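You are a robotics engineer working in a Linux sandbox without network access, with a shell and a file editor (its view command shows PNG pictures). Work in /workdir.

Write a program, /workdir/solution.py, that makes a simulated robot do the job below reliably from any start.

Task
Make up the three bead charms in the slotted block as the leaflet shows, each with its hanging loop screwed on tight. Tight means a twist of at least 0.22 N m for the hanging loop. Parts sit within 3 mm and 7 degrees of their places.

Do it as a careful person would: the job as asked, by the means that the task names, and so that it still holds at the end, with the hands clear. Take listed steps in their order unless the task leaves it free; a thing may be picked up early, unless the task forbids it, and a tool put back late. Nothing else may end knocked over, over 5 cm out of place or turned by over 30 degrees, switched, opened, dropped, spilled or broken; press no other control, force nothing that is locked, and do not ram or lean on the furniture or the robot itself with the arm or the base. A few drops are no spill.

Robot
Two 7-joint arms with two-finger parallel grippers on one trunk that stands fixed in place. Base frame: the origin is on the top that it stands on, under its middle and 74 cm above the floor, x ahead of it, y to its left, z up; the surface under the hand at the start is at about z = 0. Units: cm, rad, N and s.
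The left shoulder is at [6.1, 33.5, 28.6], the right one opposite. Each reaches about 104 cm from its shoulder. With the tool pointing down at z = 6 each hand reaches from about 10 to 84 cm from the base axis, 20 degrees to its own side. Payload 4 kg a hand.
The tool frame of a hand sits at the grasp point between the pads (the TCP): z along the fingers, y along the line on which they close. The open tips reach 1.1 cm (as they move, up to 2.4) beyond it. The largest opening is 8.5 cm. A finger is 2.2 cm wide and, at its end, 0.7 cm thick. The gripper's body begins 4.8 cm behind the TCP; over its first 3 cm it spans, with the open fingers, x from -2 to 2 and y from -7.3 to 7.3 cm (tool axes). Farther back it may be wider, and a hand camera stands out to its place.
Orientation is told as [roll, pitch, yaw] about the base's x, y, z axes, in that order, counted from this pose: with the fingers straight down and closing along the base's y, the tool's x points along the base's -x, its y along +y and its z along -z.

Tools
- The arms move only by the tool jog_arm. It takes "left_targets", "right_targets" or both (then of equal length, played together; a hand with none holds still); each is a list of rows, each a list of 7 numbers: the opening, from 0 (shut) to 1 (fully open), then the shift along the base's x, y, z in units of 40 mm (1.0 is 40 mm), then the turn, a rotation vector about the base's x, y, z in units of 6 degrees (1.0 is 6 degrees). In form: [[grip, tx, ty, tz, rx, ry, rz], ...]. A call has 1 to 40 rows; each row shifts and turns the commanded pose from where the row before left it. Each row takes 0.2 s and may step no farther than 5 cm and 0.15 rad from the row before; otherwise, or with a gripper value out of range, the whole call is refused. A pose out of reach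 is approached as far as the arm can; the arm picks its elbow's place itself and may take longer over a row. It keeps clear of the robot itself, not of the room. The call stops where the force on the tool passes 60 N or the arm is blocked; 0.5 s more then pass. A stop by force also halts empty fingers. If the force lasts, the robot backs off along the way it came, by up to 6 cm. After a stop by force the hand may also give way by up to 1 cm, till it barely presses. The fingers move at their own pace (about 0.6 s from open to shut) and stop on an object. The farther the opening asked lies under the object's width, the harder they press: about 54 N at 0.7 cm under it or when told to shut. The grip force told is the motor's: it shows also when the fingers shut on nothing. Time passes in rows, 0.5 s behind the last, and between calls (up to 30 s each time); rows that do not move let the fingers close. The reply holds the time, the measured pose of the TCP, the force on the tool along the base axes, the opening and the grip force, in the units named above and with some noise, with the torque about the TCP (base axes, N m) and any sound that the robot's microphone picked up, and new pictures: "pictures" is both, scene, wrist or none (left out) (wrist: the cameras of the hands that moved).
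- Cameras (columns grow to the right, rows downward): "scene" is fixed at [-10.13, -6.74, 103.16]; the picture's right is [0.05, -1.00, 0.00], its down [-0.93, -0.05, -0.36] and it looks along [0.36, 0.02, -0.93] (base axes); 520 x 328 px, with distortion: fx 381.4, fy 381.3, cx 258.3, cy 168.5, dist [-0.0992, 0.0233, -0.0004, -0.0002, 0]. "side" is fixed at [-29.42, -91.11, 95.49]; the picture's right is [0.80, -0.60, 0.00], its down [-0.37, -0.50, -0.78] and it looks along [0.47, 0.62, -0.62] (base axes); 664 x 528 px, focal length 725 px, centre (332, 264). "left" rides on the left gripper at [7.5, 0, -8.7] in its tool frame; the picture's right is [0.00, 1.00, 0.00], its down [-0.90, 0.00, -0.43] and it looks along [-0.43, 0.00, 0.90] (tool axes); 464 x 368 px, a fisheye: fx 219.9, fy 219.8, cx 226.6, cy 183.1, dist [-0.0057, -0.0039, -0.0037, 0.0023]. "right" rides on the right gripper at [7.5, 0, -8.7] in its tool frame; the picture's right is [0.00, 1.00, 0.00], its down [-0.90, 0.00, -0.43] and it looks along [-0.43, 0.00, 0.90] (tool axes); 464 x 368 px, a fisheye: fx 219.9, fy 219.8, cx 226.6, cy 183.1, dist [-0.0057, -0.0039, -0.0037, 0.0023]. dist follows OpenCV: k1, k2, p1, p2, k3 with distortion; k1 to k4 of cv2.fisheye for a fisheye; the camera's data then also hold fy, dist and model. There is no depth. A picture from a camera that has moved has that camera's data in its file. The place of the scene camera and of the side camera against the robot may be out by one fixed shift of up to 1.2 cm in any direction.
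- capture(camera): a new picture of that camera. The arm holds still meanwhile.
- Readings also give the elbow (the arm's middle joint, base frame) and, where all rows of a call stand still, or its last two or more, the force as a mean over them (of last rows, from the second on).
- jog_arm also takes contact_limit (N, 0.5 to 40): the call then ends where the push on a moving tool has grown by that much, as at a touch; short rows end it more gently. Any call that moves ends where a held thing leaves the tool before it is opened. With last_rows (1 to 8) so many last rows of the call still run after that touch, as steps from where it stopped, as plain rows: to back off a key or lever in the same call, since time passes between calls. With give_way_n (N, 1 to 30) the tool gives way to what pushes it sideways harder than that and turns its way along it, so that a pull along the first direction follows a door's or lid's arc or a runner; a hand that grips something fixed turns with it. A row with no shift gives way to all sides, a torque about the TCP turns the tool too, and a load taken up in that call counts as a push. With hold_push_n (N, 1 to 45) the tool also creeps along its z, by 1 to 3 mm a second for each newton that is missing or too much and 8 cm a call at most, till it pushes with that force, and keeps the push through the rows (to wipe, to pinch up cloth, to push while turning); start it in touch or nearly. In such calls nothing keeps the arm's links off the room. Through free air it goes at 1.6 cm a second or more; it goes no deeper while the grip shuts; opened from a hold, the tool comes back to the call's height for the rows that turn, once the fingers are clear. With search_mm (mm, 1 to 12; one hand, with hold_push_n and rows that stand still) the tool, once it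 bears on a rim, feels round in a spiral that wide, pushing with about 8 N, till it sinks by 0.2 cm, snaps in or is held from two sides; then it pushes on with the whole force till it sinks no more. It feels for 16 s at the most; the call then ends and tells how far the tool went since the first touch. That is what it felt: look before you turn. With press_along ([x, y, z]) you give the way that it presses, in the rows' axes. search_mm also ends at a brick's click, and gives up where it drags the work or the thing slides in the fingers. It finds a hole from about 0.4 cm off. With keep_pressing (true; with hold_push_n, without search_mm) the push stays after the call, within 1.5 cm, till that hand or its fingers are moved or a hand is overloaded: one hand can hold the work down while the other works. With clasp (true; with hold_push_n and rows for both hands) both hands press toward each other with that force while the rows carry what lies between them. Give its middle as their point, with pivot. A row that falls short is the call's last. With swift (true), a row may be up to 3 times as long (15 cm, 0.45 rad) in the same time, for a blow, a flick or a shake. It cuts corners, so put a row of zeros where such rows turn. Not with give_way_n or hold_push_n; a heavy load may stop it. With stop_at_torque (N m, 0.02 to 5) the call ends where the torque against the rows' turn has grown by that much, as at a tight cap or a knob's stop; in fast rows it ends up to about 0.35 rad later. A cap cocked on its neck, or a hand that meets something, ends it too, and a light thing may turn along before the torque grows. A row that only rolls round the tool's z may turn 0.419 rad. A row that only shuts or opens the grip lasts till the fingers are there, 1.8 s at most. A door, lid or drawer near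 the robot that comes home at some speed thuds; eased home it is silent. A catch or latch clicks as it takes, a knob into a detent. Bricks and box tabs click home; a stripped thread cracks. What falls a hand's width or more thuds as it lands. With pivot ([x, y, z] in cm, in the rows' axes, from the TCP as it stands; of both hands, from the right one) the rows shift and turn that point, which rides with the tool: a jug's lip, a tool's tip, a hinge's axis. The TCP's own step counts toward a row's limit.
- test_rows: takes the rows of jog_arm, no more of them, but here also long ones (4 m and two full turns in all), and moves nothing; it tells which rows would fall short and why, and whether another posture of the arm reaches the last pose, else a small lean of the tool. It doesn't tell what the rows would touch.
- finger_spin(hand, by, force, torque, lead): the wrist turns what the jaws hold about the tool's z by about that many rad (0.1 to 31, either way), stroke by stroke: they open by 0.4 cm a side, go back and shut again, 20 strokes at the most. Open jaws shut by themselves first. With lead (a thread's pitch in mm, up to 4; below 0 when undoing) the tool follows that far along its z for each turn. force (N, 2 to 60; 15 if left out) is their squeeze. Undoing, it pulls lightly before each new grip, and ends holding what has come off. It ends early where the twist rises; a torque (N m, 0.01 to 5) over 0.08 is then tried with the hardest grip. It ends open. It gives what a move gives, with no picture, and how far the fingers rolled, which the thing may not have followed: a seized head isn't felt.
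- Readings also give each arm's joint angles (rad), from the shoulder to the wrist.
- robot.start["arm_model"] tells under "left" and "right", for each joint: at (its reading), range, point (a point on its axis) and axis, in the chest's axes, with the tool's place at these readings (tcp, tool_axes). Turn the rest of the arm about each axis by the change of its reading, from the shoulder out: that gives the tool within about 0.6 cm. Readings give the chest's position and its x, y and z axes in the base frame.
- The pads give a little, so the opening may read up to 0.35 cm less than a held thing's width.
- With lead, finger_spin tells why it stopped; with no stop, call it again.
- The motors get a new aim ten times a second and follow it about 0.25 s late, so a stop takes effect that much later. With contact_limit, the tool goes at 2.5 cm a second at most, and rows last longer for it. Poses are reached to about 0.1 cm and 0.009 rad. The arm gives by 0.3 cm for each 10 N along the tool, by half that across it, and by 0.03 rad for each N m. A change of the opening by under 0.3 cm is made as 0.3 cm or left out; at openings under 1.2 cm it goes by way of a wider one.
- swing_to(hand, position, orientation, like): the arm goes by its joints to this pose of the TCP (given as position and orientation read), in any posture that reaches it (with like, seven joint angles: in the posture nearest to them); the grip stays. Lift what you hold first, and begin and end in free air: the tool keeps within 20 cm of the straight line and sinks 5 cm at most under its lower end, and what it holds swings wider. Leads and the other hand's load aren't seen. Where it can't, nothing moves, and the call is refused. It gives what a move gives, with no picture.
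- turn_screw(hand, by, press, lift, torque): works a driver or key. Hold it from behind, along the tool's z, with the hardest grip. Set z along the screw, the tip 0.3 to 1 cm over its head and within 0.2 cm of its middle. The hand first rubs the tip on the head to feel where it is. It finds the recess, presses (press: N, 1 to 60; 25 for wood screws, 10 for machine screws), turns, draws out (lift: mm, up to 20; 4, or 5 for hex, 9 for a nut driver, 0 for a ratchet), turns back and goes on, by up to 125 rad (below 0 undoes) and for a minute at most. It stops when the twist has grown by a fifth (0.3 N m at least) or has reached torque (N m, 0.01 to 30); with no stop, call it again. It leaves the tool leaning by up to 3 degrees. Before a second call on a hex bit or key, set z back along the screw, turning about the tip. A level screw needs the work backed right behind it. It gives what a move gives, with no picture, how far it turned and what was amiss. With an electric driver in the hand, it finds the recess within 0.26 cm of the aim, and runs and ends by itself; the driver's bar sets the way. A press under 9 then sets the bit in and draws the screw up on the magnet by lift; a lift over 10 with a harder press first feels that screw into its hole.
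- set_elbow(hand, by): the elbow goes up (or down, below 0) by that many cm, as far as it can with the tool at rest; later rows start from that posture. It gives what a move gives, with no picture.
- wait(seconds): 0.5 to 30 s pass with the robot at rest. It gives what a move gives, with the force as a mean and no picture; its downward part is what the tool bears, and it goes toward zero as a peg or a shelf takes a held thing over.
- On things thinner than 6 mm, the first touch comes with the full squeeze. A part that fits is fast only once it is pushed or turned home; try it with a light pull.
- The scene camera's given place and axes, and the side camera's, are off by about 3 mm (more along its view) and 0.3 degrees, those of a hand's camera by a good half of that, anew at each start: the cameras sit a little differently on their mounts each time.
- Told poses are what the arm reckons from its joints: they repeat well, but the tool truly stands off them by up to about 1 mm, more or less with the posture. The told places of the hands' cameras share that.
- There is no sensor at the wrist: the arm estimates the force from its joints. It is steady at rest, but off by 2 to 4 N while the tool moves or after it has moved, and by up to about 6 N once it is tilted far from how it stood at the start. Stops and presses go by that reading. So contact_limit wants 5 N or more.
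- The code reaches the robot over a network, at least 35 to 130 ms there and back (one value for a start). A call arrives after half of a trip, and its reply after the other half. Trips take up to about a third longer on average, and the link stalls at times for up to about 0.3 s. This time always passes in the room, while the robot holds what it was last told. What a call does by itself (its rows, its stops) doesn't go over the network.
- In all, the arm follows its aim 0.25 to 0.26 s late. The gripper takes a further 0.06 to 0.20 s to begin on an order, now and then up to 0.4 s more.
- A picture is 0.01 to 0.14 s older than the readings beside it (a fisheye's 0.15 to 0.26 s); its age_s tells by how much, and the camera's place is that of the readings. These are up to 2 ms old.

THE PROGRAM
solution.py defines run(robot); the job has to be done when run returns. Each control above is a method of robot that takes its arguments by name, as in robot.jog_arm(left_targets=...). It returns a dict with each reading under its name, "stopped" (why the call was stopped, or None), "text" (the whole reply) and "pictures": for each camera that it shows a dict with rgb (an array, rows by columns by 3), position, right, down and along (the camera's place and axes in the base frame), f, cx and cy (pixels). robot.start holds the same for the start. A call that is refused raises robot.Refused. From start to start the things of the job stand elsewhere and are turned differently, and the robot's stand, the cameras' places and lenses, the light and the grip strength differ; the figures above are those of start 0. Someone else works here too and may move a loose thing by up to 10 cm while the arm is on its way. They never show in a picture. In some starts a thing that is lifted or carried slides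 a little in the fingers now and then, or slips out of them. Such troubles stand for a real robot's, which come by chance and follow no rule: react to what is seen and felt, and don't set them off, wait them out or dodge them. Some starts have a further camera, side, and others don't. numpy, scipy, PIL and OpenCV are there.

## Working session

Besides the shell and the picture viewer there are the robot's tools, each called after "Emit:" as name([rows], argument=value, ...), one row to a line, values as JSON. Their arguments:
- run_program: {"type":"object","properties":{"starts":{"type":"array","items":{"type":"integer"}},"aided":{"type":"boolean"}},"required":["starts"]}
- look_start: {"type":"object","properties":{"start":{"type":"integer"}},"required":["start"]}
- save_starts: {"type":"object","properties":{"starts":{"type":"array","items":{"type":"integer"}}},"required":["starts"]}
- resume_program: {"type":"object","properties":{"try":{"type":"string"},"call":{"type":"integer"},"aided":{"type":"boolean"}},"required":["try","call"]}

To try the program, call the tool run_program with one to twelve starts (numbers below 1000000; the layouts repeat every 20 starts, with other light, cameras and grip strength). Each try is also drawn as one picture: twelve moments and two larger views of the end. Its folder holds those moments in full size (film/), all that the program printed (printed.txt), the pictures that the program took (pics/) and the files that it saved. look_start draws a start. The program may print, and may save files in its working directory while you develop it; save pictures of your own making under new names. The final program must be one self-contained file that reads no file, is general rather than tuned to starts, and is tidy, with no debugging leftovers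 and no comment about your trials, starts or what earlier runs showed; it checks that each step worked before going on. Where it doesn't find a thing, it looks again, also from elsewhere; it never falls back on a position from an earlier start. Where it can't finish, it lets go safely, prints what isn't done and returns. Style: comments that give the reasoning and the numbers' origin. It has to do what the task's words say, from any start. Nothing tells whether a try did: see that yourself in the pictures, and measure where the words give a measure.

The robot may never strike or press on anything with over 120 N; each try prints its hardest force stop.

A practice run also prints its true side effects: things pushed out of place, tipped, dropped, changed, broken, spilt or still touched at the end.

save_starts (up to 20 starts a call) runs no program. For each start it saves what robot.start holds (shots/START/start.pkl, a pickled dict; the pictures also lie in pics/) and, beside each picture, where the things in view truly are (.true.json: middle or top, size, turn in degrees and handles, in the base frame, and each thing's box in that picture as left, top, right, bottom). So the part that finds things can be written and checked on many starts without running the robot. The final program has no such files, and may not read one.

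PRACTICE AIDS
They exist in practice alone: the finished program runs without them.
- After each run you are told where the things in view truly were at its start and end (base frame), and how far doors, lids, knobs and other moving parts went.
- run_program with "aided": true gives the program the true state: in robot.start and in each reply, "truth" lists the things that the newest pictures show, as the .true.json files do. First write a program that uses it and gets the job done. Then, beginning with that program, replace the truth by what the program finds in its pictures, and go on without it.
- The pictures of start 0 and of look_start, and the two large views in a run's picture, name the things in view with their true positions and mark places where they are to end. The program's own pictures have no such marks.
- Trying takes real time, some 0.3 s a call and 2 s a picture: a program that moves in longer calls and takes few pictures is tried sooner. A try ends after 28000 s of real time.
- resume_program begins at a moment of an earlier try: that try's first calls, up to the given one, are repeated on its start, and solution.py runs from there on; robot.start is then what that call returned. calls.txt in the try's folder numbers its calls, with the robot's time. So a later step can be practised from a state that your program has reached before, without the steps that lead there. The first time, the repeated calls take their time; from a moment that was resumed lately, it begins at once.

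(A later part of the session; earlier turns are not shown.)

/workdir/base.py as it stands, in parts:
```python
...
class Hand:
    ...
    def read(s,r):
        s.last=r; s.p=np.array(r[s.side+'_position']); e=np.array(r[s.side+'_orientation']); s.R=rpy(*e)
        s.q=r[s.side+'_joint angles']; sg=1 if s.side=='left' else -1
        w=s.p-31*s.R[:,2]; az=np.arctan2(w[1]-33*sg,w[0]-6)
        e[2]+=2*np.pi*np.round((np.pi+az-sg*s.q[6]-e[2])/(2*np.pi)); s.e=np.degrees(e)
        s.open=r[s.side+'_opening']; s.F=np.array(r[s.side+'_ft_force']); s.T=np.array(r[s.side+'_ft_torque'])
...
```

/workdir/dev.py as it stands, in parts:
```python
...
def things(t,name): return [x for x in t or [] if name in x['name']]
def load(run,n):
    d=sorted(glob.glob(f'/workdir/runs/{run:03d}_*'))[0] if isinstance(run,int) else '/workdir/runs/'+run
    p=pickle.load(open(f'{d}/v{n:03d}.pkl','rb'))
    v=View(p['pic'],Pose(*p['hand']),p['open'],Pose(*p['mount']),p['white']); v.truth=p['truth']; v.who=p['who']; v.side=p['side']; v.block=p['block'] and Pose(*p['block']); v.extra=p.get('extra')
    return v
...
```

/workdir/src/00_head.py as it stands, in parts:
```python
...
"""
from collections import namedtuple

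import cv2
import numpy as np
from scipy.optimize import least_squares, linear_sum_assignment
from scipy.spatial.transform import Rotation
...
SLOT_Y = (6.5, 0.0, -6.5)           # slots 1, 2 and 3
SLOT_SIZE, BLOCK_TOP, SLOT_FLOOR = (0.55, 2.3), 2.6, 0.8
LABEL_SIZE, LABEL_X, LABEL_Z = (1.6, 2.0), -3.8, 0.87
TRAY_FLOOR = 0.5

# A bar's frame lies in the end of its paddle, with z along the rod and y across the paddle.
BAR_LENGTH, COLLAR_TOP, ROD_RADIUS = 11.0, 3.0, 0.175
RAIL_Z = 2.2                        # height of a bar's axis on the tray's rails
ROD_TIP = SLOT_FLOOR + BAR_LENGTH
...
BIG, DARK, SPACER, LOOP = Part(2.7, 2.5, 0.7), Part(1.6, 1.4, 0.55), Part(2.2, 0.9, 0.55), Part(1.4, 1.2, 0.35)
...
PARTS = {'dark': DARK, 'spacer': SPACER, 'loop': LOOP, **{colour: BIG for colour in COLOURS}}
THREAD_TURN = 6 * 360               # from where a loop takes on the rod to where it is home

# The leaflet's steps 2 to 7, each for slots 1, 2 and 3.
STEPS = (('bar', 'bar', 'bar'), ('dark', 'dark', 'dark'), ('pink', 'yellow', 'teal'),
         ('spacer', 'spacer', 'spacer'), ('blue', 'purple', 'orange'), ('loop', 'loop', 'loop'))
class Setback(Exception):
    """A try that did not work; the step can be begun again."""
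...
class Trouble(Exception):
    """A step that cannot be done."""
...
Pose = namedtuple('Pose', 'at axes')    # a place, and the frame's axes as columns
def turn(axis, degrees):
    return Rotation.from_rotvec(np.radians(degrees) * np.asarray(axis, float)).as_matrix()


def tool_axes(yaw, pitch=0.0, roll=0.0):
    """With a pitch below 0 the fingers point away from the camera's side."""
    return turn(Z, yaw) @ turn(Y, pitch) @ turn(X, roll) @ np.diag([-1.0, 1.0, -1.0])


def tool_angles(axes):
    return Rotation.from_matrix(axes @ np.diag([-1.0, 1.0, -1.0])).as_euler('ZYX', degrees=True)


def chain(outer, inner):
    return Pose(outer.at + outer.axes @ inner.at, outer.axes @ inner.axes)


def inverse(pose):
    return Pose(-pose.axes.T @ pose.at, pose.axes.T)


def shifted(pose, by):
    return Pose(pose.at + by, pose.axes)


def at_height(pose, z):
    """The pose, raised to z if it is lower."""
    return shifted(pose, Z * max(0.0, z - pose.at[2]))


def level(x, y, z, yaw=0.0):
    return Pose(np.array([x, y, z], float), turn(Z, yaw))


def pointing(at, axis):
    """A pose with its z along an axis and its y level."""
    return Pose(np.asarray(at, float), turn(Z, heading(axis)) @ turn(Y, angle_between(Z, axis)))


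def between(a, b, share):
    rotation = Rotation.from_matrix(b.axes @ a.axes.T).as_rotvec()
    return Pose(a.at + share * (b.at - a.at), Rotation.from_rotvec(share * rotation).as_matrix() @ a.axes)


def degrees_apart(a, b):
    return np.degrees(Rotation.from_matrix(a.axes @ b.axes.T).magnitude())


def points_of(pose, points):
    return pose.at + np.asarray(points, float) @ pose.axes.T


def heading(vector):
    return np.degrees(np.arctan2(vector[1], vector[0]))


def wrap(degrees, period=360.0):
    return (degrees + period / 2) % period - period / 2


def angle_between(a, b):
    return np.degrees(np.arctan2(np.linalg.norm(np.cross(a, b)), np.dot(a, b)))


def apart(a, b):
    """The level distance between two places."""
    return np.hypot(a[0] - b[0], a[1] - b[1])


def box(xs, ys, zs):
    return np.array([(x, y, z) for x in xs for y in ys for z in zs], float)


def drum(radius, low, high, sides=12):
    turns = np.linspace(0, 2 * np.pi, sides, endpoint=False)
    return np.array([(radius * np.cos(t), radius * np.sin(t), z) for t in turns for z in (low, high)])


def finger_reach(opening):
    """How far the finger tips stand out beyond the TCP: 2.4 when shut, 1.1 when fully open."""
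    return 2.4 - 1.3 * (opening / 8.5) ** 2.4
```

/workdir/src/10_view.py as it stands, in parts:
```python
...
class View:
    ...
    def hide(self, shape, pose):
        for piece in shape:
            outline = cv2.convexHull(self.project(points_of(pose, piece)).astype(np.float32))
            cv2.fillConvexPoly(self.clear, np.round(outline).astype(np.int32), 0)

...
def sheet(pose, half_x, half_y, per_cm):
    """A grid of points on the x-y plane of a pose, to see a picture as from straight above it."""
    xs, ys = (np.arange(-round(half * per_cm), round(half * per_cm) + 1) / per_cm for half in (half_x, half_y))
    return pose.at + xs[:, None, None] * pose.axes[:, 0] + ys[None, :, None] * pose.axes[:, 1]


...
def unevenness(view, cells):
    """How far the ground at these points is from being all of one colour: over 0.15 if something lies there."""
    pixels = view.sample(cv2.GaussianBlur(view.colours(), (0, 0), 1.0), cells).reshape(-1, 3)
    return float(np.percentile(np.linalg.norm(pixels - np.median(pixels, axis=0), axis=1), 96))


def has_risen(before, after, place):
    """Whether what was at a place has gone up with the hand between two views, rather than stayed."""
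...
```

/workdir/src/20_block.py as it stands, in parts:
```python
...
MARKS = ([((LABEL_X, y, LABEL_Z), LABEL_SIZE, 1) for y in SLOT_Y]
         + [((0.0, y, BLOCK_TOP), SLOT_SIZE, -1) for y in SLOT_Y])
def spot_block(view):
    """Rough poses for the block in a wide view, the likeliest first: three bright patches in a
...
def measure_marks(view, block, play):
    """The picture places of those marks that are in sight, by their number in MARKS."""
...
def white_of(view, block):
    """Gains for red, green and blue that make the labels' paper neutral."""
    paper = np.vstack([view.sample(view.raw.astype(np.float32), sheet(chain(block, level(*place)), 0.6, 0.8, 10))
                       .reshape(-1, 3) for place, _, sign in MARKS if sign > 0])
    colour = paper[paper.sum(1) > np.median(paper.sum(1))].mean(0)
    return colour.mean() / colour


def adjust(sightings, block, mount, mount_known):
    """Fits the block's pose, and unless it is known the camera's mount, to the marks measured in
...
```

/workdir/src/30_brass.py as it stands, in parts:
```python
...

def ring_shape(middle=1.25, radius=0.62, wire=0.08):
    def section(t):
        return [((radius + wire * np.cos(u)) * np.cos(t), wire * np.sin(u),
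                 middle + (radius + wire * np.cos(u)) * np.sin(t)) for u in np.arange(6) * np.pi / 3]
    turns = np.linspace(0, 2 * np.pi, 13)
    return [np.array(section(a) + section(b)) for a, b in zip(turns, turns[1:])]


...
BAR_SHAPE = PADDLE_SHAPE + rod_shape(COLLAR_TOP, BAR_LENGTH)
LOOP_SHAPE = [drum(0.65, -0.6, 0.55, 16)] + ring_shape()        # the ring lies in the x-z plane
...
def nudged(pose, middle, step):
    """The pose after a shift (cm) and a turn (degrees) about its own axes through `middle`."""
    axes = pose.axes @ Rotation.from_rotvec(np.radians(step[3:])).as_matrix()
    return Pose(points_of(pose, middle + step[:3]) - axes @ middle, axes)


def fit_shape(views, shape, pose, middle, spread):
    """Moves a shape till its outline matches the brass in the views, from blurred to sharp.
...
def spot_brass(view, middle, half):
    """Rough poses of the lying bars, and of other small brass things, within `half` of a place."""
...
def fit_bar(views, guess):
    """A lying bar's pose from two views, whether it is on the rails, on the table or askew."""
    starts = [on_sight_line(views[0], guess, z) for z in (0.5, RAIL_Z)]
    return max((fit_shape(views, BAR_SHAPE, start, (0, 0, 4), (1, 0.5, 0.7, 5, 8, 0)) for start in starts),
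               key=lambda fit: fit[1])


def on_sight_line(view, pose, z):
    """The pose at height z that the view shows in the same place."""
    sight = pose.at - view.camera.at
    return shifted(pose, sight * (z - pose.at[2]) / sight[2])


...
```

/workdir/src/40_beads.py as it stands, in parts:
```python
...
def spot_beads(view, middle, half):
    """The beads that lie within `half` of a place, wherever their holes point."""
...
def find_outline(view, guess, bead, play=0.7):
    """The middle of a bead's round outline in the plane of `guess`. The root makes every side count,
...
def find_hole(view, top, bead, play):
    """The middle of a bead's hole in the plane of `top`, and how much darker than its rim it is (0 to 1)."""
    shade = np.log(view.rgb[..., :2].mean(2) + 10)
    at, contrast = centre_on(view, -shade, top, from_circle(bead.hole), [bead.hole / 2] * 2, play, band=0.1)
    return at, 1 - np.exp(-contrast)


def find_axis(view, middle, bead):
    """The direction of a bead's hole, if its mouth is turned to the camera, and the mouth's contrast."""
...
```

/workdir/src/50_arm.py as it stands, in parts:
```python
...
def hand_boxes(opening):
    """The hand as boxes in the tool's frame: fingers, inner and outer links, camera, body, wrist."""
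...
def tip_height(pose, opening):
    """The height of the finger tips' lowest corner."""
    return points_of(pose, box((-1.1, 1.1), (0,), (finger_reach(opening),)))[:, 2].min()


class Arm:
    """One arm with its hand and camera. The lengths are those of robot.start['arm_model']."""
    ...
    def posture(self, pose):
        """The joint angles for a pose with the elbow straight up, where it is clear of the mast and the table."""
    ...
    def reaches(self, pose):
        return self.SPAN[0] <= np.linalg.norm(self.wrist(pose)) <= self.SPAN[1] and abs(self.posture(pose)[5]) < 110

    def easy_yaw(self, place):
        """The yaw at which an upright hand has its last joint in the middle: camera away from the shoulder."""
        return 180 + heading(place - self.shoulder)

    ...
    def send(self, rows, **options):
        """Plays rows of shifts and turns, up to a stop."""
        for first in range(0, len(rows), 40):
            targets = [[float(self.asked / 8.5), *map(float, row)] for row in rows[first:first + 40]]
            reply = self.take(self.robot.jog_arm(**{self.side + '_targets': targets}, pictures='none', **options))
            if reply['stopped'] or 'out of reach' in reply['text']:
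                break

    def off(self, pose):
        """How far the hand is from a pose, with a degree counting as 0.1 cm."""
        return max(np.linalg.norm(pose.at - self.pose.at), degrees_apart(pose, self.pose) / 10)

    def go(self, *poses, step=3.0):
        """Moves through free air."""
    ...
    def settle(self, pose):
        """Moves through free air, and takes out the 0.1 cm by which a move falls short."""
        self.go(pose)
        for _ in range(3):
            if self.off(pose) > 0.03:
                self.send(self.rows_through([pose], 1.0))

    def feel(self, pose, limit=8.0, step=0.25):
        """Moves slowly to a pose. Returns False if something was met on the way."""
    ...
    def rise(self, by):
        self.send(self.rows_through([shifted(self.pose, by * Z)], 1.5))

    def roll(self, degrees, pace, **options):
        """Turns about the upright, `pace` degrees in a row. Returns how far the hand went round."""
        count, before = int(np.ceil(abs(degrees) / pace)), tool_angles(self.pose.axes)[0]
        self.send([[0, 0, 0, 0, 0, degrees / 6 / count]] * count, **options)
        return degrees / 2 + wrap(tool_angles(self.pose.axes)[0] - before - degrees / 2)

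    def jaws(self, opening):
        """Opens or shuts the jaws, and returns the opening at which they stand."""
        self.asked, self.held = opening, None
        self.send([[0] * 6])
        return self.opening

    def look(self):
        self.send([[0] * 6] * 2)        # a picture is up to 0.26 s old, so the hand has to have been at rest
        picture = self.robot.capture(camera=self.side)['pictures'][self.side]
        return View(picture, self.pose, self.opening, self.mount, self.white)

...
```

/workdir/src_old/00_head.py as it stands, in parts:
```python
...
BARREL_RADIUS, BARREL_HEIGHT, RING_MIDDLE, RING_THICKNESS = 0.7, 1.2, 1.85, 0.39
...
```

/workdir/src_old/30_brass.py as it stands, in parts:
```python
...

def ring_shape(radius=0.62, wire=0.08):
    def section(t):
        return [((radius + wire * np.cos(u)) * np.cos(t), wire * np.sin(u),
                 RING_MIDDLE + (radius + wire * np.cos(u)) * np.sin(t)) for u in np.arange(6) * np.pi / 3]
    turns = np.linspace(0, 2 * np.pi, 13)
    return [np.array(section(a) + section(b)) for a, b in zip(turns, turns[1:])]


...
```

```bash
cd /workdir && rm src/60_job.py && cat > src/60_bench.py <<'E'
# ---------------------------------------------------------------- getting about and looking

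class Bench:
    """The two arms at the table: what stands in their way, how they get about, and the block."""

    def __init__(self, robot):
        self.robot = robot
        self.left, self.right = Arm(robot, 'left'), Arm(robot, 'right')
        self.block = None
        self.charms = [[], [], []]      # the names of the parts in each slot, from the bar up

    def other(self, arm):
        return self.right if arm is self.left else self.left

    def seat(self, arm, slot):
        """The pose of a bar that stands in a slot."""
        return chain(arm.block, level(0, SLOT_Y[slot], SLOT_FLOOR))

    def stack_top(self, slot):
        return SLOT_FLOOR + COLLAR_TOP + sum(PARTS[name].height for name in self.charms[slot][1:5])

    def obstacles(self, arm, beside):
        """Balls (x, y, z, radius) round the robot's mast and bases, the resting hand and the charms."""
        balls = [(1.6 - 0.23 * z, 0, z, 6.5 if z < 15 else 4) for z in range(2, 60, 4)]
        balls += [(6, y, z, 5.5) for y in (-33, 33) for z in range(2, 30, 4)]
        balls += [(*self.other(arm).home.at[:2], z, 9) for z in range(28, 60, 6)]
        for slot, charm in enumerate(self.charms):
            if charm and slot != beside:
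                (x, y, _), top = self.seat(arm, slot).at, self.stack_top(slot)
                tip, thick = (ROD_TIP + 1.6, 0.8) if 'loop' in charm else (ROD_TIP, ROD_RADIUS)
                balls += [(x, y, z, BIG.width / 2 if z < top - 1 else thick) for z in np.arange(tip, 2, -0.7)]
        return np.array(balls)

    def clearance(self, arm, pose, opening, beside=None):
        """The hand's least distance from all that is known to be there, but the charm in slot `beside`."""
        boxes, balls = hand_boxes(opening), self.obstacles(arm, beside)
        local = points_of(inverse(pose), balls[:, :3])[:, None]
        outside = np.maximum(np.maximum(boxes[:, 0] - local, local - boxes[:, 1]), 0)
        corners = np.array([points_of(pose, box(*limits.T)) for limits in boxes])
        gaps = [(np.linalg.norm(outside, axis=-1) - balls[:, 3:]).min(),
                corners[1, :, 2].min() - 0.5, corners[2:, :, 2].min() - 2.2]      # the trays' floors and rails
        if self.block:
            # The leaflet leans back by 30 degrees from a foot 11 cm or more behind the block; the wall is 37 behind.
            x, y, z = (corners.reshape(-1, 3) - self.block.at).T
            gaps += [np.max([0.87 * (10 + 0.57 * z - x), y - 6, -46 - y, z - 30], axis=0).min(), 36 - x.max()]
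        return min(gaps)

    def effort(self, arm, pose, opening, beside=None):
        """How awkward a pose is, on the scale of degrees of tilt; infinite if it will not do."""
        twist = abs(arm.posture(pose)[6])
        gap = self.clearance(arm, pose, opening, beside) if twist < 150 and arm.reaches(pose) else 0
        return 0.08 * twist + 15 * max(0.0, 1.8 - gap) if gap > 0.3 else np.inf

    def travel(self, arm, pose):
        """Goes to a pose in free air: straight if it is near, or else over everything."""
        self.park(self.other(arm))
        top = max(arm.pose.at[2], pose.at[2], 7.0)
        start, end = at_height(arm.pose, top), at_height(pose, top)
        if (not arm.held and apart(start.at, end.at) < 15 and degrees_apart(start, end) < 60
                and all(self.effort(arm, between(start, end, share), arm.asked) < 25 for share in np.linspace(0, 1, 9))):
            arm.go(start, end, pose)
        else:
            self.cross(arm, pose)

    def cross(self, arm, pose):
        # A swing may sink on its way, so what hangs lowest starts 3.5 cm over a finished charm.
        height = 23.5 if arm.held and np.linalg.norm(arm.held.at) > 4 else 20.0
        arm.go(at_height(arm.pose, height))
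        arm.swing(at_height(pose, height))
        arm.go(pose)

    def park(self, arm):
        if arm.off(arm.home) > 2:
            self.cross(arm, arm.home)

    def view_from(self, arm, point, offset):
        """Looks at a point with the camera at `offset` from it, in the easiest pose that shows it
        well. The charms are masked out of the view. Returns None if there is no such pose."""
        eye, sight = point + offset, -offset / np.linalg.norm(offset)
        options = []
        for yaw in range(0, 360, 15):
            for pitch in range(-50, 51, 10):
                axes = tool_axes(yaw, pitch)
                pose = Pose(eye - axes @ arm.mount.at, axes)
                right, down, along = sight @ axes @ arm.mount.axes
                above, aside = np.degrees(np.arctan2(-down, along)), np.degrees(np.arcsin(right))
                # The point must be clear of the fingers and of the picture's edge.
                if 0 <= above <= 31 and abs(aside) < 25 and tip_height(pose, arm.asked) > LOOSE_TOP + 1.5 * bool(arm.held):
                    options.append((abs(pitch) + 0.5 * abs(aside) + 2 * self.effort(arm, pose, arm.asked), pose))
        pose = easiest(options)
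        if pose is None:
            return None
        self.travel(arm, pose)
        view = arm.look()
        for slot, charm in enumerate(self.charms):
            if charm:
                view.hide([drum(1.6, z, z + 3.7) for z in (1.8, 5.5, 9.2)], self.seat(arm, slot))
        return view

    def view_down(self, arm, point, height):
        """Looks straight down at a point, from higher up if the arm cannot get that near."""
        views = (self.view_from(arm, point * (1, 1, 0), Z * (height + extra)) for extra in (0, 2, 5, 9, 14))
        return next(filter(None, views), None)

    def view_aslant(self, arm, point, away):
        """A view that, with one from `away`, gives the depth: as near and as much across as can be."""
        bearing = heading(point - away) if apart(point, away) > 3 else arm.easy_yaw(point) - 180
        views = (self.view_from(arm, point, turn(Z, bearing + side) @ (0.6 * height, 0, height))
                 for height in (14, 18, 24) for side in (0, 60, -60, 120, -120, 180))
        return next(filter(None, views), None)

    def make_ready(self):
        """Both hands draw back from the leaflet and the wall, and apart, before they turn."""
        for arm in (self.right, self.left):
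            arm.go(Pose(np.array([35.0, arm.pose.at[1], 27.0]), arm.pose.axes))
        for arm in sorted((self.left, self.right), key=lambda arm: -arm.sign * arm.pose.at[1]):
            arm.go(Pose(np.array([35.0, 36.0 * arm.sign, 27.0]), arm.pose.axes))
            arm.swing(arm.home)
            arm.jaws(3.5)

    def find_block(self):
        for x, y, z in ((31, 2, 20), (29, -10, 18), (29, 14, 18), (31, 2, 16), (29, -22, 24), (29, 28, 24)):
            self.travel(self.left, Pose(np.array([x, y, z], float), tool_axes(180)))
            for guess in spot_block(self.left.look())[:2]:
                if self.calibrate(self.left, guess) and any(self.calibrate(self.right, self.left.block) for _ in range(2)):
                    self.block = self.left.block
                    return
        raise Trouble('the slotted block was not found')

    def calibrate(self, arm, block):
        """Measures the block from three sides, which also tells how the camera sits on the hand."""
        sightings = []
        for turned, pitch, z in ((0, -12, 15), (-120, 0, 8), (0, 0, 8), (120, 0, 8)):
            axes = tool_axes(arm.easy_yaw(block.at) + turned, pitch)
            pose = Pose(points_of(block, (-2, 0, z)) - 3.5 * axes[:, 0], axes)
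            pose = next(filter(arm.reaches, (shifted(pose, extra * Z) for extra in range(15))), None)
            if pose is None:
                return False
            (arm.go if sightings else partial(self.travel, arm))(pose)
            view = arm.look()
            pixels = measure_marks(view, block, 0.8 if sightings else 1.3)
            if not sightings:
                if len(pixels) < 4:
                    return False
                block = adjust([(view, pixels)], block, arm.mount, True)[0]
                arm.white = white_of(view, block)
            sightings.append((view, pixels))
        block, mount, misfit = adjust(sightings, block, arm.mount, False)
        if misfit > 1.2 or sum(len(pixels) for _, pixels in sightings) < 12:
            return False
        arm.block, arm.mount = block, mount
        return True


def easiest(options):
    """The choice with the least effort among (effort, choice) pairs, or None if none will do."""
    effort, choice = min(options, key=lambda option: option[0], default=(np.inf, None))
    return choice if effort < np.inf else None


E
cat > src/65_fetch.py <<'E'
# ---------------------------------------------------------------- finding and fetching loose parts

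Found = namedtuple('Found', 'arm view pose')


def pinch(point, drop, yaw, pitch, width, to_turn=False):
    """The hand's pose that has a point between its pads, and no finger corner more than `drop` under
    it. A hand that is tilted, or is to be, holds it near the pads' lower corner."""
    axes, sine = tool_axes(yaw, pitch), abs(np.sin(np.radians(pitch)))
    aside = 0.5 if pitch < 0 else -0.5 if pitch > 0 or to_turn else 0.0
    depth = min(0.8, (drop - (1.1 - abs(aside)) * sine) / np.sqrt(1 - sine ** 2))
    return Pose(point - axes @ (aside, 0, finger_reach(width) - depth), axes)


def tilt_of(name, axes):
    """How far a part is from standing upright. A bead may stand on either end."""
    tilt = angle_between(axes[:, 2], Z)
    return tilt if name == 'loop' else min(tilt, 180 - tilt)


class Fetcher(Bench):
    """Finds loose parts wherever they lie, and gets them into the hand the right way up."""
    PITCHES = sorted(range(-33, 34, 3), key=abs)    # for picking up; the camera allows no more
    RESTS = range(-33, 61, 3)                       # for putting down on bare table

    def __init__(self, robot):
        super().__init__(robot)
        self.rails = None       # the pose that the last bar was taken from
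        self.hint = None        # where the wanted part was last put down or lost
        self.failed = []        # the hand's poses at grips that missed the wanted part

    def own_arm(self, name):
        return self.left if name in ('bar', 'loop') else self.right

    # ---- finding

    def is_loose_place(self, at):
        """Whether a part can lie at a place: not under the robot, on the leaflet or on a white label."""
        x, y, _ = at - self.block.at
        return (at[0] > 8 and not (x > 10.5 and -46 < y < 6) and x < 36
                and all(apart(at, points_of(self.block, place)) > 1.2 for place, _, _ in MARKS[:3]))

    def stations(self, name):
        """Places to look down at: where the part was last, its tray, and then the whole table."""
        tray = self.block.at + {'bar': (1, 26, 0), 'loop': (-5, 26, 0)}.get(name, (-1, -25, 0))
        first = [tray] if self.hint is None else [self.hint, tray]
        table = [self.block.at + (x, y, 0) for x in (-11, 2, 20) for y in range(-56, 57, 16)]
        return first + sorted(filter(self.is_loose_place, table), key=lambda place: apart(place, first[0]))

    def misses_at(self, place):
        return [pose for pose in self.failed if apart(points_of(pose, (0, 0, 1.8)), place) < 2.0]

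    def find(self, name):
        own = self.own_arm(name)
        for height in (24, 18):
            for station in self.stations(name):
                arm = own if name == 'bar' or own.sign * station[1] > -20 else self.other(own)
                wide = self.view_down(arm, station, height)
                if wide is None:
                    continue
                if name in ('bar', 'loop'):
                    guesses = spot_brass(wide, station, 14)[name == 'loop']
                else:
                    guesses = [level(*seen.at) for seen in spot_beads(wide, station, 14) if seen.name == name]
                examine = {'bar': self.examine_bar, 'loop': self.examine_loop}.get(name, partial(self.examine_bead, name))
                for guess in sorted(guesses, key=lambda guess: apart(guess.at, station)):
                    if self.is_loose_place(guess.at) and len(self.misses_at(guess.at)) < 3:
                        found = examine(arm, wide, guess)
                        if found:
                            return found
        raise Trouble('it was not found')

    def examine_bar(self, arm, wide, guess):
        view = self.view_aslant(arm, points_of(guess, (0, 0, 3)), wide.camera.at)
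        if view is None:
            return None
        bar, quality = fit_bar([wide, view], guess)
        # A stray bar has to wait till there is room for it on the rails.
        return Found(arm, view, bar) if quality > 0.7 and (self.rails or is_on_rails(bar)) else None

    def examine_loop(self, arm, wide, guess):
        above = self.view_down(arm, guess.at, 15)
        aslant = above and self.view_aslant(arm, guess.at, above.camera.at)
        if aslant is None:
            return None
        loop, quality = fit_loop([above, aslant], on_sight_line(wide, guess, 1.0))
        return Found(arm, above, loop) if quality > 0.75 and -0.2 < loop.at[2] < 4 else None

    def examine_bead(self, name, arm, wide, guess):
        bead, view = PARTS[name], self.view_down(arm, guess.at, 15)
        seen = [seen for seen in spot_beads(view, guess.at, 2.5) if seen.name == name] if view else []
        if not seen:
            return None
        # From straight above it does not matter whether the bead is on the table or in its tray.
        middle = find_outline(view, level(*seen[0].at[:2], 0.3 + bead.height / 2), bead)
        hole, contrast = find_hole(view, level(*middle[:2], 0.3 + bead.height), bead, 0.5)
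        # A bead that is tilted by less than 20 degrees falls back on its flat end.
        if contrast > 0.3 and apart(hole, middle) < 0.13 + 0.06 * bead.height:
            return Found(arm, view, level(*(hole + middle) / 2))
        return Found(arm, view, pointing(middle, self.hole_axis(arm, view, middle, bead))) if seen[0].strength > 1.3 else None

    def hole_axis(self, arm, above, middle, bead):
        """Looks at a toppled bead from one side after another for its hole. If none shows it,
        any turn of the bead is as good as another."""
        views = (self.view_from(arm, middle, turn(Z, arm.easy_yaw(middle) + bearing) @ (13, 0, 11))
                 for bearing in (180, 90, 270, 135, 225, 45, 315, 0))
        axis, best = turn(Z, arm.easy_yaw(middle) + 180) @ X, 0.25
        for view in filter(None, itertools.chain([above], views)):
            direction, contrast = find_axis(view, middle, bead)
            if contrast > best:
                axis, best = direction, contrast
            if best > 0.4:
                break
        return axis

    def free_spot(self, arm):
        """A bare place in front of the block, where both arms can work."""
        front = np.array([max(15.0, self.block.at[0] - 13), np.clip(self.block.at[1], -3, 3), 0])
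        view = self.view_down(arm, front, 19)
        if view is None:
            raise Trouble('there is no room to put it down')
        return min((front + (0, y, 0) for y in range(-6, 7, 2)),
                   key=lambda spot: unevenness(view, sheet(level(*spot), 3.5, 3.5, 6)) + 0.003 * abs(spot[1] - front[1]))

    # ---- gripping

    def grip_effort(self, found, hand, opening):
        """The effort of a grip, which grows with what lies where the open fingers come down, and
        with grips like it that have missed."""
        effort = self.effort(found.arm, hand, opening)
        if effort < np.inf:
            (yaw, pitch, _), place = tool_angles(hand.axes), points_of(hand, (0, 0, 1.8))
            cells = np.vstack([sheet(chain(level(*place[:2], 1.5, yaw), level(0, side * (opening / 2 + 0.6), 0)), 1.4, 0.7, 8)
                               for side in (-1, 1)])
            effort += abs(pitch) + min(60, 300 * max(0.0, unevenness(found.view, cells) - 0.15))
            effort += sum(60 for miss in self.misses_at(place) if abs(wrap(tool_angles(miss.axes)[0] - yaw, 180)) < 25)
        return effort

    def grips(self, found, point, drop, width, opening, yaws, to_turn=False):
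        """For each yaw the least tilted grip that will do, with its effort. A tilt takes the wrist
        away from the shoulder, or the hand away from a charm."""
        for yaw in yaws:
            for pitch in self.PITCHES:
                hand = pinch(point, drop, yaw, pitch, width, to_turn)
                effort = self.grip_effort(found, hand, opening)
                if effort < np.inf:
                    yield effort, hand
                    break

    def hover(self, arm, hand, opening):
        """Opens the jaws, and brings them over a grip."""
        arm.jaws(opening)
        over = shifted(hand, Z * max(1.5, LOOSE_TOP - tip_height(hand, opening)))
        self.travel(arm, over)
        arm.settle(over)

    def lift(self, arm, hand, part, narrowest, widest):
        """Shuts the jaws at a grip and lifts the part, if it is as wide as it should be."""
        opening = arm.asked
        arm.settle(hand)
        if not narrowest < arm.jaws(0) < widest:
            self.failed.append(hand)
            arm.jaws(opening)
            raise Setback('the jaws did not get it')
        held = chain(inverse(arm.pose), part)
        arm.held = Pose(held.at - Y * held.at[1] * (np.linalg.norm(held.at) < 4), held.axes)     # the jaws centre it
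        arm.rise(4)

    def fetch(self, name):
        """Gets a bead or loop into its own arm's hand, upright. One that lies on its side or
        awkwardly is put down in front of the block first."""
        found, part = self.find(name), PARTS[name]
        arm, upright = found.arm, tilt_of(name, found.pose.axes) < 1
        middle = np.r_[found.pose.at[:2], (part.height if upright else part.width) / 2]
        point = np.r_[middle[:2], max(middle[2], 0.7)]
        opening, ready = max(part.width + 0.9, 0 if upright else 3.2), upright and arm is self.own_arm(name)
        hand, axes, widths = None, found.pose.axes, (part.width - 0.3, part.width + 0.3)
        if ready and name == 'loop':
            # A loop is held by the faces of its ring, which the jaws turn square to them.
            ring = heading(axes[:, 0])
            yaws = [ring + half + off for half in (0, 180) for off in range(-30, 31, 10)]
            hand = easiest((effort + 0.7 * abs(wrap(tool_angles(hand.axes)[0] - ring, 180)), hand) for effort, hand in
                           self.grips(found, middle + RING_MIDDLE * Z, 0.5, RING_THICKNESS, opening, yaws))
            ready = hand is not None
            if ready:
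                axes, widths = turn(Z, tool_angles(hand.axes)[0]), (0.25, 0.6)
        if hand is None:
            hand = easiest((effort + min(tilt_of(name, tool_axes(0, pitch) @ hand.axes.T @ axes) for pitch in self.RESTS), hand)
                           for effort, hand in self.grips(found, point, point[2] - 0.15, part.width, opening,
                                                          range(0, 360, 10), not upright))
            widths = widths if upright else (part.height - 0.35, part.width + 0.3)
        if hand is None:
            self.failed += [pinch(point, 0.5, 0, 0, 0)] * 3
            raise Setback('it lies out of reach')
        self.hover(arm, hand, opening)
        # The finger tips feel for the floor beside the part.
        arm.feel(shifted(hand, -(tip_height(hand, opening) + 0.3) * Z), step=0.3)
        floor = tip_height(arm.pose, opening) * Z
        self.lift(arm, shifted(hand, floor), Pose(middle + floor, axes), *widths)
        if not ready:
            raise Setback('it has to be put down upright and within reach')

    def put_down(self, arm, name):
        """Puts the held bead or loop on bare table, as near to upright as the hand can turn it."""
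        spot, held = self.free_spot(arm), arm.held
        opening, options = arm.opening + 1.0, []
        for pitch in self.RESTS:
            tilt = tilt_of(name, tool_axes(0, pitch) @ held.axes)
            for yaw in range(0, 360, 15):
                hand = Pose(spot + 0.7 * Z - tool_axes(yaw, pitch) @ held.at, tool_axes(yaw, pitch))
                options.append((3 * tilt + self.effort(arm, hand, opening), hand))
        hand = easiest(options)
        if hand is None:
            raise Trouble('there is no room to put it down')
        self.travel(arm, shifted(hand, 4 * Z))
        self.let_go(arm, shifted(hand, -0.6 * Z), opening)
        self.hint = spot

    def let_go(self, arm, lowest, opening):
        """Lowers what is held till it rests, and leaves it there."""
        arm.feel(lowest, limit=6, step=0.2)
        arm.jaws(opening)
        arm.rise(4)

    # ---- bars

    def fetch_bar(self, grasp):
        """Takes a bar off the rails, with the hand at `grasp` in the bar's frame. A stray bar leaves
        no room for a slanting hand, so it is laid on the rails first."""
        found = self.find('bar')
        arm, bar = found.arm, pointing(np.r_[found.pose.at[:2], RAIL_Z], found.pose.axes[:, 2] * (1, 1, 0))
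        hand = chain(bar, grasp)
        if not (is_on_rails(found.pose) and arm.reaches(hand) and self.clearance(arm, hand, 1.6) > 0
                and len(self.misses_at(points_of(bar, (0, 0, 5)))) < 2):
            self.fetch_stray_bar(found)
            raise Setback('it has to be laid on the rails')
        arm.jaws(1.6)
        self.travel(arm, shifted(hand, 4 * Z))
        bar, quality = fit_shape([arm.look()], BAR_SHAPE, bar, (0, 0, 4), (0, 0.5, 0.5, 5, 0, 0))
        if quality < 0.7:
            raise Setback('it is no longer there')
        hand = chain(bar, grasp)
        arm.settle(shifted(hand, 1.8 * Z))
        if not arm.feel(hand):
            self.failed.append(hand)
            raise Setback('something is in the way of the fingers')
        self.rails = bar
        self.lift(arm, hand, bar, 0.22, 0.55)

    def fetch_stray_bar(self, found):
        """Takes a bar by the edges of its paddle, in a way that also lets the hand get to the rails."""
        arm, bar = found.arm, found.pose
        paddle, hands = points_of(bar, (0, 0, 1.2)), []
        if self.rails:
            hands = [pinch(paddle, 0.55, heading(bar.axes[:, 2]) + half, pitch, 2.2)
                     for half in (0, 180) for pitch in self.PITCHES]
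        hand = easiest((self.grip_effort(found, hand, 3.2) + self.effort(arm, chain(self.rails, chain(inverse(bar), hand)), 3.2), hand)
                       for hand in hands)
        if hand is None:
            self.failed += [pinch(bar.at, 0.5, 0, 0, 0)] * 3
            raise Setback('it lies out of reach')
        self.hover(arm, hand, 3.2)
        if not arm.feel(hand, step=0.2):
            hand = shifted(hand, (arm.pose.at[2] - hand.at[2] + 0.08) * Z)
        self.lift(arm, hand, bar, 1.7, 2.5)

    def lay_bar(self, arm):
        hand = chain(self.rails, inverse(arm.held))
        self.travel(arm, shifted(hand, 5 * Z))
        self.let_go(arm, hand, arm.opening + 1.0)
        self.hint = points_of(self.rails, (0, 0, 3))


def is_on_rails(bar):
    return all(abs(z - RAIL_Z) < 0.45 for z in points_of(bar, [(0, 0, 1), (0, 0, 8)])[:, 2])


E
cat > src/70_job.py <<'E'
# ---------------------------------------------------------------- the job

# Where to try for a hole that the rod's tip has missed: two rings round the first aim.
PATTERN = [np.zeros(3)] + [turn(Z, bearing + 90 * ring) @ X * 0.22 * ring for ring in (1, 2) for bearing in range(0, 360, 60)]


class Job(Fetcher):
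    TRIES = 12      # for one part; setting a toppled one upright takes up to three

    # ---- bars

    def bar_grasp(self, slot):
        """The hand's pose in a bar's frame. The hand is 45 degrees off the rod, so that it leans as
        much one way over the lying bar as the other way over the standing one. For a slot near the
        shoulder it is also swung round the rod, which takes the wrist away from the shoulder."""
        for swing in range(0, 41, 2):
            # The lower finger must clear the tray's floor, so a swung hand holds the rod nearer its tips.
            room = RAIL_Z - TRAY_FLOOR - 0.3 - 1.5 * np.sin(np.radians(swing))
            depth = finger_reach(0) + 1.1 - room / np.cos(np.radians(swing)) / np.sqrt(0.5)
            axes = tool_axes(swing, -45)
            grasp = Pose(5.0 * Z - depth * axes[:, 2], axes)
            if self.left.reaches(chain(self.seat(self.left, slot), grasp)):
                return grasp
        raise Trouble('its slot is out of reach')

    def stand_bar(self, slot, name):
        arm, seat, depth = self.left, self.seat(self.left, slot), BLOCK_TOP - SLOT_FLOOR
        self.fetch_bar(self.bar_grasp(slot))
        hand = chain(seat, inverse(arm.held))
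        with self.falling_into(arm, seat):
            self.travel(arm, shifted(hand, (depth + 2) * Z))
            self.check_hold(arm, name)
            arm.settle(shifted(hand, (depth + 0.4) * Z))
            arm.feel(shifted(hand, 0.05 * Z), step=0.12)
            if arm.pose.at[2] > hand.at[2] + 0.6:
                arm.send([[0] * 6] * 5, hold_push_n=8, search_mm=3, press_along=[0, 0, -1])
            if arm.pose.at[2] > hand.at[2] + 0.6:
                raise Setback('it did not go into the slot')
        arm.jaws(2.0)
        arm.go(shifted(arm.pose, -4 * arm.pose.axes[:, 2]))
        bar, quality = fit_shape([arm.look()], BAR_SHAPE[1:], seat, (0, 0, 0), (0, 0, 0, 3, 0, 0))
        if quality < 0.5 or angle_between(bar.axes[:, 2], Z) > 5:
            raise Setback('it does not stand in the slot')
        self.charms[slot].append(name)

    @contextlib.contextmanager
    def falling_into(self, arm, seat):
        """A part that slips out right over its place may well land in it: the step's own check will tell."""
        try:
            yield
        except Slipped:
            if apart(points_of(arm.pose, (0, 0, 1.8)), seat.at) > 2.5:
                raise

    def check_hold(self, arm, name):
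        """Looks whether the part still sits in the fingers as it was taken."""
        view, pose = arm.look(), chain(arm.pose, arm.held)
        if name in ('bar', 'loop'):
            shape, middle, foot = (BAR_SHAPE, 5.0, 0.0) if name == 'bar' else (LOOP_SHAPE, RING_MIDDLE, -LOOP.height / 2)
            fitted, quality = fit_shape([view], shape, pose, (0, 0, middle), (0.2, 0.2, 0.5, 0, 4, 0))
            seen, expected = (points_of(each, (0, 0, foot)) for each in (fitted, pose))
            good = quality > 0.6
        else:
            top = chain(pose, level(0, 0, PARTS[name].height / 2))
            (seen, contrast), expected = find_hole(view, top, PARTS[name], 0.7), top.at
            good = contrast > 0.25
        if not good or np.linalg.norm(seen - expected) > 0.38:
            raise Setback('it has slid in the fingers')

    # ---- beads and loops

    def over_rod(self, arm, slot, name, low, yaws):
        """The hand's pose that has the held part's underside at the rod's tip, turned so that the
        hand can take it down to height `low` past the other charms."""
        seat, options = self.seat(arm, slot), []
        for yaw in yaws:
            hand = chain(level(*seat.at[:2], ROD_TIP + PARTS[name].height / 2, yaw), inverse(arm.held))
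            options.append((max(self.effort(arm, shifted(hand, z * Z), arm.opening + 1, slot) for z in (low - ROD_TIP, 0, 2)), hand))
        hand = easiest(options)
        if hand is None:
            raise Setback('as it is held, the hand cannot get it to the rod')
        return hand

    def thread_bead(self, slot, name):
        arm, bead, seat = self.right, PARTS[name], self.seat(self.right, slot)
        self.fetch(name)
        over = self.over_rod(arm, slot, name, self.stack_top(slot), range(0, 360, 10))
        # The lowest beads slide the last bit by themselves: the gripper's body, 4.8 cm behind the TCP, is over the rod.
        down = at_height(shifted(over, (self.stack_top(slot) + 0.1 - ROD_TIP) * Z), ROD_TIP - 4.6)
        with self.falling_into(arm, seat):
            self.travel(arm, shifted(over, 2 * Z))
            self.check_hold(arm, name)
            for offset in PATTERN:
                arm.settle(shifted(over, offset + Z * min(0.9, arm.pose.at[2] + 0.4 - over.at[2])))
                if arm.feel(shifted(over, offset - 1.2 * Z), limit=6, step=0.14):
                    break
            else:
                raise Setback('the rod did not go into its hole')
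            arm.feel(down, step=0.4)
        # It is on the rod if the jaws find it again after letting it go.
        arm.jaws(bead.width + 0.9)
        arm.settle(Pose(np.r_[down.at[:2], arm.pose.at[2]], down.axes))
        arm.feel(down, step=0.4)
        there = abs(arm.pose.at[2] - down.at[2]) < 0.4 and bead.width - 0.6 < arm.jaws(0) < bead.width + 0.3
        arm.jaws(bead.width + 0.9)
        arm.go(shifted(over, 2 * Z))
        if not there:
            raise Setback('it is not on the rod')
        self.charms[slot].append(name)

    def fit_loop(self, slot, name):
        arm, seat = self.left, self.seat(self.left, slot)
        self.fetch(name)
        ring = heading(seat.axes[:, 1])         # in the paddle's plane, as the leaflet shows; the thread has whole turns
        over = self.over_rod(arm, slot, name, ROD_TIP - 0.5, (ring, ring + 180))
        with self.falling_into(arm, seat):
            self.travel(arm, shifted(over, 1.5 * Z))
            self.check_hold(arm, name)
            for offset in PATTERN:
                arm.settle(shifted(over, offset + Z * min(0.9, arm.pose.at[2] - over.at[2])))
                arm.feel(shifted(over, offset - 1.2 * Z), limit=6, step=0.1)
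                # The loop has taken if a light pull brings the charm along; the slot is three times as deep.
                rest, before = arm.pose, arm.look()
                arm.rise(0.6)
                if has_risen(before, arm.look(), np.r_[seat.at[:2], self.stack_top(slot) - BIG.height / 2]):
                    break
            else:
                raise Setback('it did not take on the rod')
            arm.feel(Pose(np.r_[over.at[:2], rest.at[2]], rest.axes), limit=6, step=0.15)
        arm.jaws(2.6)
        self.screw_loop(slot, ring)
        self.charms[slot].append(name)

    def screw_loop(self, slot, ring):
        """Turns the loop home by its ring, half a turn to a grip. The hand only rolls: faster rolls,
        or shifts while it holds on, would swing the elbow and lean the bar."""
        arm = self.left
        place = np.r_[self.seat(arm, slot).at[:2], ROD_TIP + 3.6]       # the finger tips are 0.2 cm over the barrel
        easy = arm.easy_yaw(place)
        yaw, turned = easy + 10 + wrap(ring - easy - 10, 180), 0.0
        arm.rise(3)
        arm.go(Pose(place + 3 * Z, tool_axes(easy + wrap(tool_angles(arm.pose.axes)[0] - easy) / 2)),
               Pose(place + 3 * Z, tool_axes(yaw)))
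        arm.settle(Pose(place, tool_axes(yaw)))
        while turned < THREAD_TURN + 200:
            shut, slack = arm.jaws(0), arm.twist
            if shut < 0.25:
                raise Setback('it is not on the rod')
            if shut > 0.7:
                raise Trouble('its ring cannot be gripped')
            while yaw > easy - 77:
                # The last 30 degrees go in steps of 3, so that the twist stays far from stripping the thread.
                rolled = arm.roll(-max(3, min(yaw - easy + 80, THREAD_TURN - 30 - turned)), 10, stop_at_torque=0.6)
                yaw, turned = yaw + rolled, turned - rolled
                # The twist is good to 0.1 N m. At about 0.6 N m the ring begins to prise the jaws apart.
                twist, prised = arm.twist - slack, arm.opening > shut + 0.08
                if twist > TIGHT + (0.05 if prised else 0.3):
                    arm.jaws(2.6)
                    arm.rise(3)
                    return
                if prised:
                    raise Trouble('its ring slips in the jaws')
            arm.jaws(2.6)
            yaw += arm.roll(180, 12, sink=THREAD_LEAD / 2)
        raise Trouble('it does not come tight')

    # ---- the whole

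    def add_part(self, slot, name):
        """Does one step of one charm, beginning again after each setback."""
        step = {'bar': self.stand_bar, 'loop': self.fit_loop}.get(name, self.thread_bead)
        self.hint, self.failed = None, []
        for tries_left in reversed(range(self.TRIES)):
            try:
                return step(slot, name)
            except (Setback, self.robot.Refused) as setback:
                if not tries_left:
                    raise Trouble(setback) from setback
            finally:
                self.clear_hands(name)

    def clear_hands(self, name):
        """Leaves both hands empty, open and over the loose parts, whatever they were in the middle of."""
        for arm in (self.left, self.right):
            for _ in range(3):
                try:
                    if arm.held:
                        self.lay_bar(arm) if name == 'bar' else self.put_down(arm, name)
                    if arm.asked == 0:
                        self.hint = points_of(arm.pose, (0, 0, 1.8))
                        arm.jaws(arm.opening + 2)
                    if tip_height(arm.pose, arm.opening) < LOOSE_TOP:
                        arm.rise(LOOSE_TOP)
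                    break
                except (Setback, self.robot.Refused):
                    continue

    def run(self):
        """Returns what has been left undone."""
        undone = {}
        try:
            self.make_ready()
            self.find_block()
        except (Setback, Trouble, self.robot.Refused) as trouble:
            return [f'all three charms, as {trouble}']
        for done, step in enumerate(STEPS):
            for slot, name in enumerate(step):
                if len(self.charms[slot]) == done:
                    try:
                        self.add_part(slot, name)
                    except Trouble as trouble:
                        undone[slot] = f'charm {slot + 1} from its part {done + 1} ({name}) on, as {trouble}'
        for arm in (self.left, self.right):
            with contextlib.suppress(Setback, self.robot.Refused):
                self.park(arm)
        return list(undone.values())


def run(robot):
    for what in Job(robot).run():
        print('Not done:', what)
E
python3 - <<'E'
p='/workdir/src/00_head.py'; s=open(p).read()
s=s.replace("from collections import namedtuple\n","import contextlib\nimport itertools\nfrom collections import namedtuple\nfrom functools import partial\n").replace("import least_squares, linear_sum_assignment","import least_squares")
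s=s.replace("TRAY_FLOOR = 0.5\n","TRAY_FLOOR = 0.5\nLOOSE_TOP = 3.6                     # finger tips at this height pass over the block and all loose parts\n")
s=s.replace("THREAD_TURN = 6 * 360               # from where a loop takes on the rod to where it is home\n","""RING_MIDDLE, RING_THICKNESS = 1.25, 0.4
THREAD_TURN, THREAD_LEAD = 6 * 360, 0.05    # from where a loop takes on the rod to where it is home; cm a turn
TIGHT = 0.22                        # N m
""")
open(p,'w').write(s)
p='/workdir/src/30_brass.py'; s=open(p).read()
s=s.replace("def ring_shape(middle=1.25, radius","def ring_shape(radius").replace("                 middle + (radius","                 RING_MIDDLE + (radius")
open(p,'w').write(s)
p='/workdir/src/50_arm.py'; s=open(p).read()
s=s.replace("def roll(self, degrees, pace, **options):","def roll(self, degrees, pace, sink=0.0, **options):").replace("[[0, 0, 0, 0, 0, degrees / 6 / count]]","[[0, 0, -sink / 4 / count, 0, 0, degrees / 6 / count]]")
open(p,'w').write(s)
E
cat > t20.py <<'E'
from dev import *
np.set_printoptions(suppress=True,precision=2)
import time
for run in [f'024_start{s}' for s in (0,1,2,3,5,6)]+['013_start3','013_start4','013_start5','013_start8']:
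    try: v=load(run,0)
    except Exception as e: print(run,e); continue
    t=time.time(); print(run,[(p.at[:2].round(1).tolist(),round(heading(p.axes[:,0]))) for p in spot_block(v)],round(time.time()-t,1))
print('bar hold / stand')
for s in (0,2,3,5,6):
    run=f'024_start{s}'
    for f in sorted(glob.glob(f'runs/{run}/v*.pkl')):
        n=int(f[-7:-4]); v=load(run,n)
        if v.who[-1]=='stand_bar':
            t=min(things(v.truth,'bar'),key=lambda t:np.linalg.norm(t['centre']-v.hand.at))
            pose=Pose(np.array(t['centre'])-5.5*Z,v.block.axes)
            if t['centre'][2]>7:
                out=[]
                for d,a in (((0,0,0),0),((0,0,.6),0),((0.5,0,0),0),((.42,0,-.42),0),((0,0,0),8)):
                    p0=nudged(pose,np.array([0,0,5.]),np.r_[d,0,a,0]); p,q=fit_shape([v],BAR_SHAPE,p0,(0,0,5),(.2,.2,.5,0,4,0)); out+=[np.linalg.norm(p.at-p0.at),q]
                print(run,n,'held',np.array(out))
            else:
                out=[]
                for dy in (0,1.5,3.2):
                    p,q=fit_shape([v],BAR_SHAPE[1:],shifted(pose,Y*dy),(0,0,0),(0,0,0,3,0,0)); out+=[angle_between(p.axes[:,2],Z),q]
                print(run,n,'stands',np.array(out))
E
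python3 t20.py
```

```text
024_start0 [([28.0, 1.0], 0)] 0.6
024_start1 [([-6.4, -3.3], -32)] 0.6
024_start2 [([37.8, 1.0], 0)] 0.5
024_start3 [([37.6, 1.3], 0)] 0.6
024_start5 [([27.8, 1.3], 0)] 0.6
024_start6 [([33.0, -8.5], 4)] 0.6
013_start3 [Errno 2] No such file or directory: '/workdir/runs/013_start3/v000.pkl'
013_start4 [Errno 2] No such file or directory: '/workdir/runs/013_start4/v000.pkl'
013_start5 [Errno 2] No such file or directory: '/workdir/runs/013_start5/v000.pkl'
013_start8 [Errno 2] No such file or directory: '/workdir/runs/013_start8/v000.pkl'
bar hold / stand
024_start0 12 held [0.8  0.9  1.2  0.9  0.41 0.9  0.39 0.9  1.47 0.9 ]
024_start0 13 stands [   0.22    0.87    0.8  -118.66    0.25 -236.44]
024_start0 17 held [0.83 0.91 1.25 0.91 0.53 0.91 0.44 0.91 1.55 0.91]
024_start0 18 stands [   0.34    0.89    0.51 -105.31    0.56 -331.25]
024_start0 22 held [1.   0.9  1.36 0.9  0.6  0.9  0.49 0.9  1.6  0.9 ]
024_start0 23 stands [   0.17    0.9     0.51 -104.13    0.22 -347.98]
024_start2 12 held [0.88 0.9  1.2  0.9  0.55 0.9  0.5  0.9  1.47 0.9 ]
024_start2 13 stands [   0.03    0.72    0.04  -76.34    0.04 -115.18]
024_start2 17 held [0.98 0.87 1.42 0.87 0.73 0.87 0.57 0.87 1.76 0.87]
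024_start2 18 stands [   0.47    0.86    0.96  -48.03    0.24 -135.32]
024_start2 24 held [1.09 0.88 1.47 0.88 0.72 0.88 0.58 0.88 1.7  0.88]
024_start2 25 stands [   0.5     0.83    0.54  -78.7     0.02 -156.01]
024_start3 12 held [1.11 0.91 1.5  0.91 0.65 0.91 0.62 0.91 1.69 0.9 ]
024_start3 13 stands [   0.26    0.77    0.21 -162.61    0.9  -122.79]
024_start3 18 held [1.19 0.89 1.46 0.88 0.78 0.89 0.64 0.89 1.67 0.89]
024_start3 19 stands [   0.43    0.63    0.28  -65.4     0.07 -296.66]
024_start5 12 held [0.67 0.88 1.29 0.89 0.56 0.9  0.4  0.9  1.57 0.89]
024_start5 13 stands [   0.26    0.89    0.4  -157.99    0.04 -143.33]
024_start5 17 held [0.98 0.86 1.25 0.87 0.66 0.86 0.54 0.86 1.54 0.86]
024_start5 18 stands [   0.22    0.94    0.21 -107.62    0.32  -95.66]
024_start5 22 held [0.79 0.88 1.34 0.88 0.58 0.88 0.39 0.88 1.45 0.88]
024_start5 23 stands [   0.28    0.93    0.01  -54.1     0.73 -113.04]
024_start6 12 held [1.12 0.88 1.44 0.88 0.76 0.88 0.64 0.88 1.75 0.88]
024_start6 13 stands [   0.61    0.7     0.52 -104.86    0.31 -160.4 ]
024_start6 17 held [1.06 0.91 1.38 0.91 0.73 0.91 0.61 0.91 1.71 0.91]
024_start6 18 stands [   0.03    0.74    0.14 -139.45    0.09 -234.01]
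024_start6 22 held [1.11 0.92 1.55 0.92 0.83 0.92 0.68 0.92 1.71 0.92]
024_start6 23 stands [   0.14    0.85    0.06 -104.19    0.13 -225.64]
```

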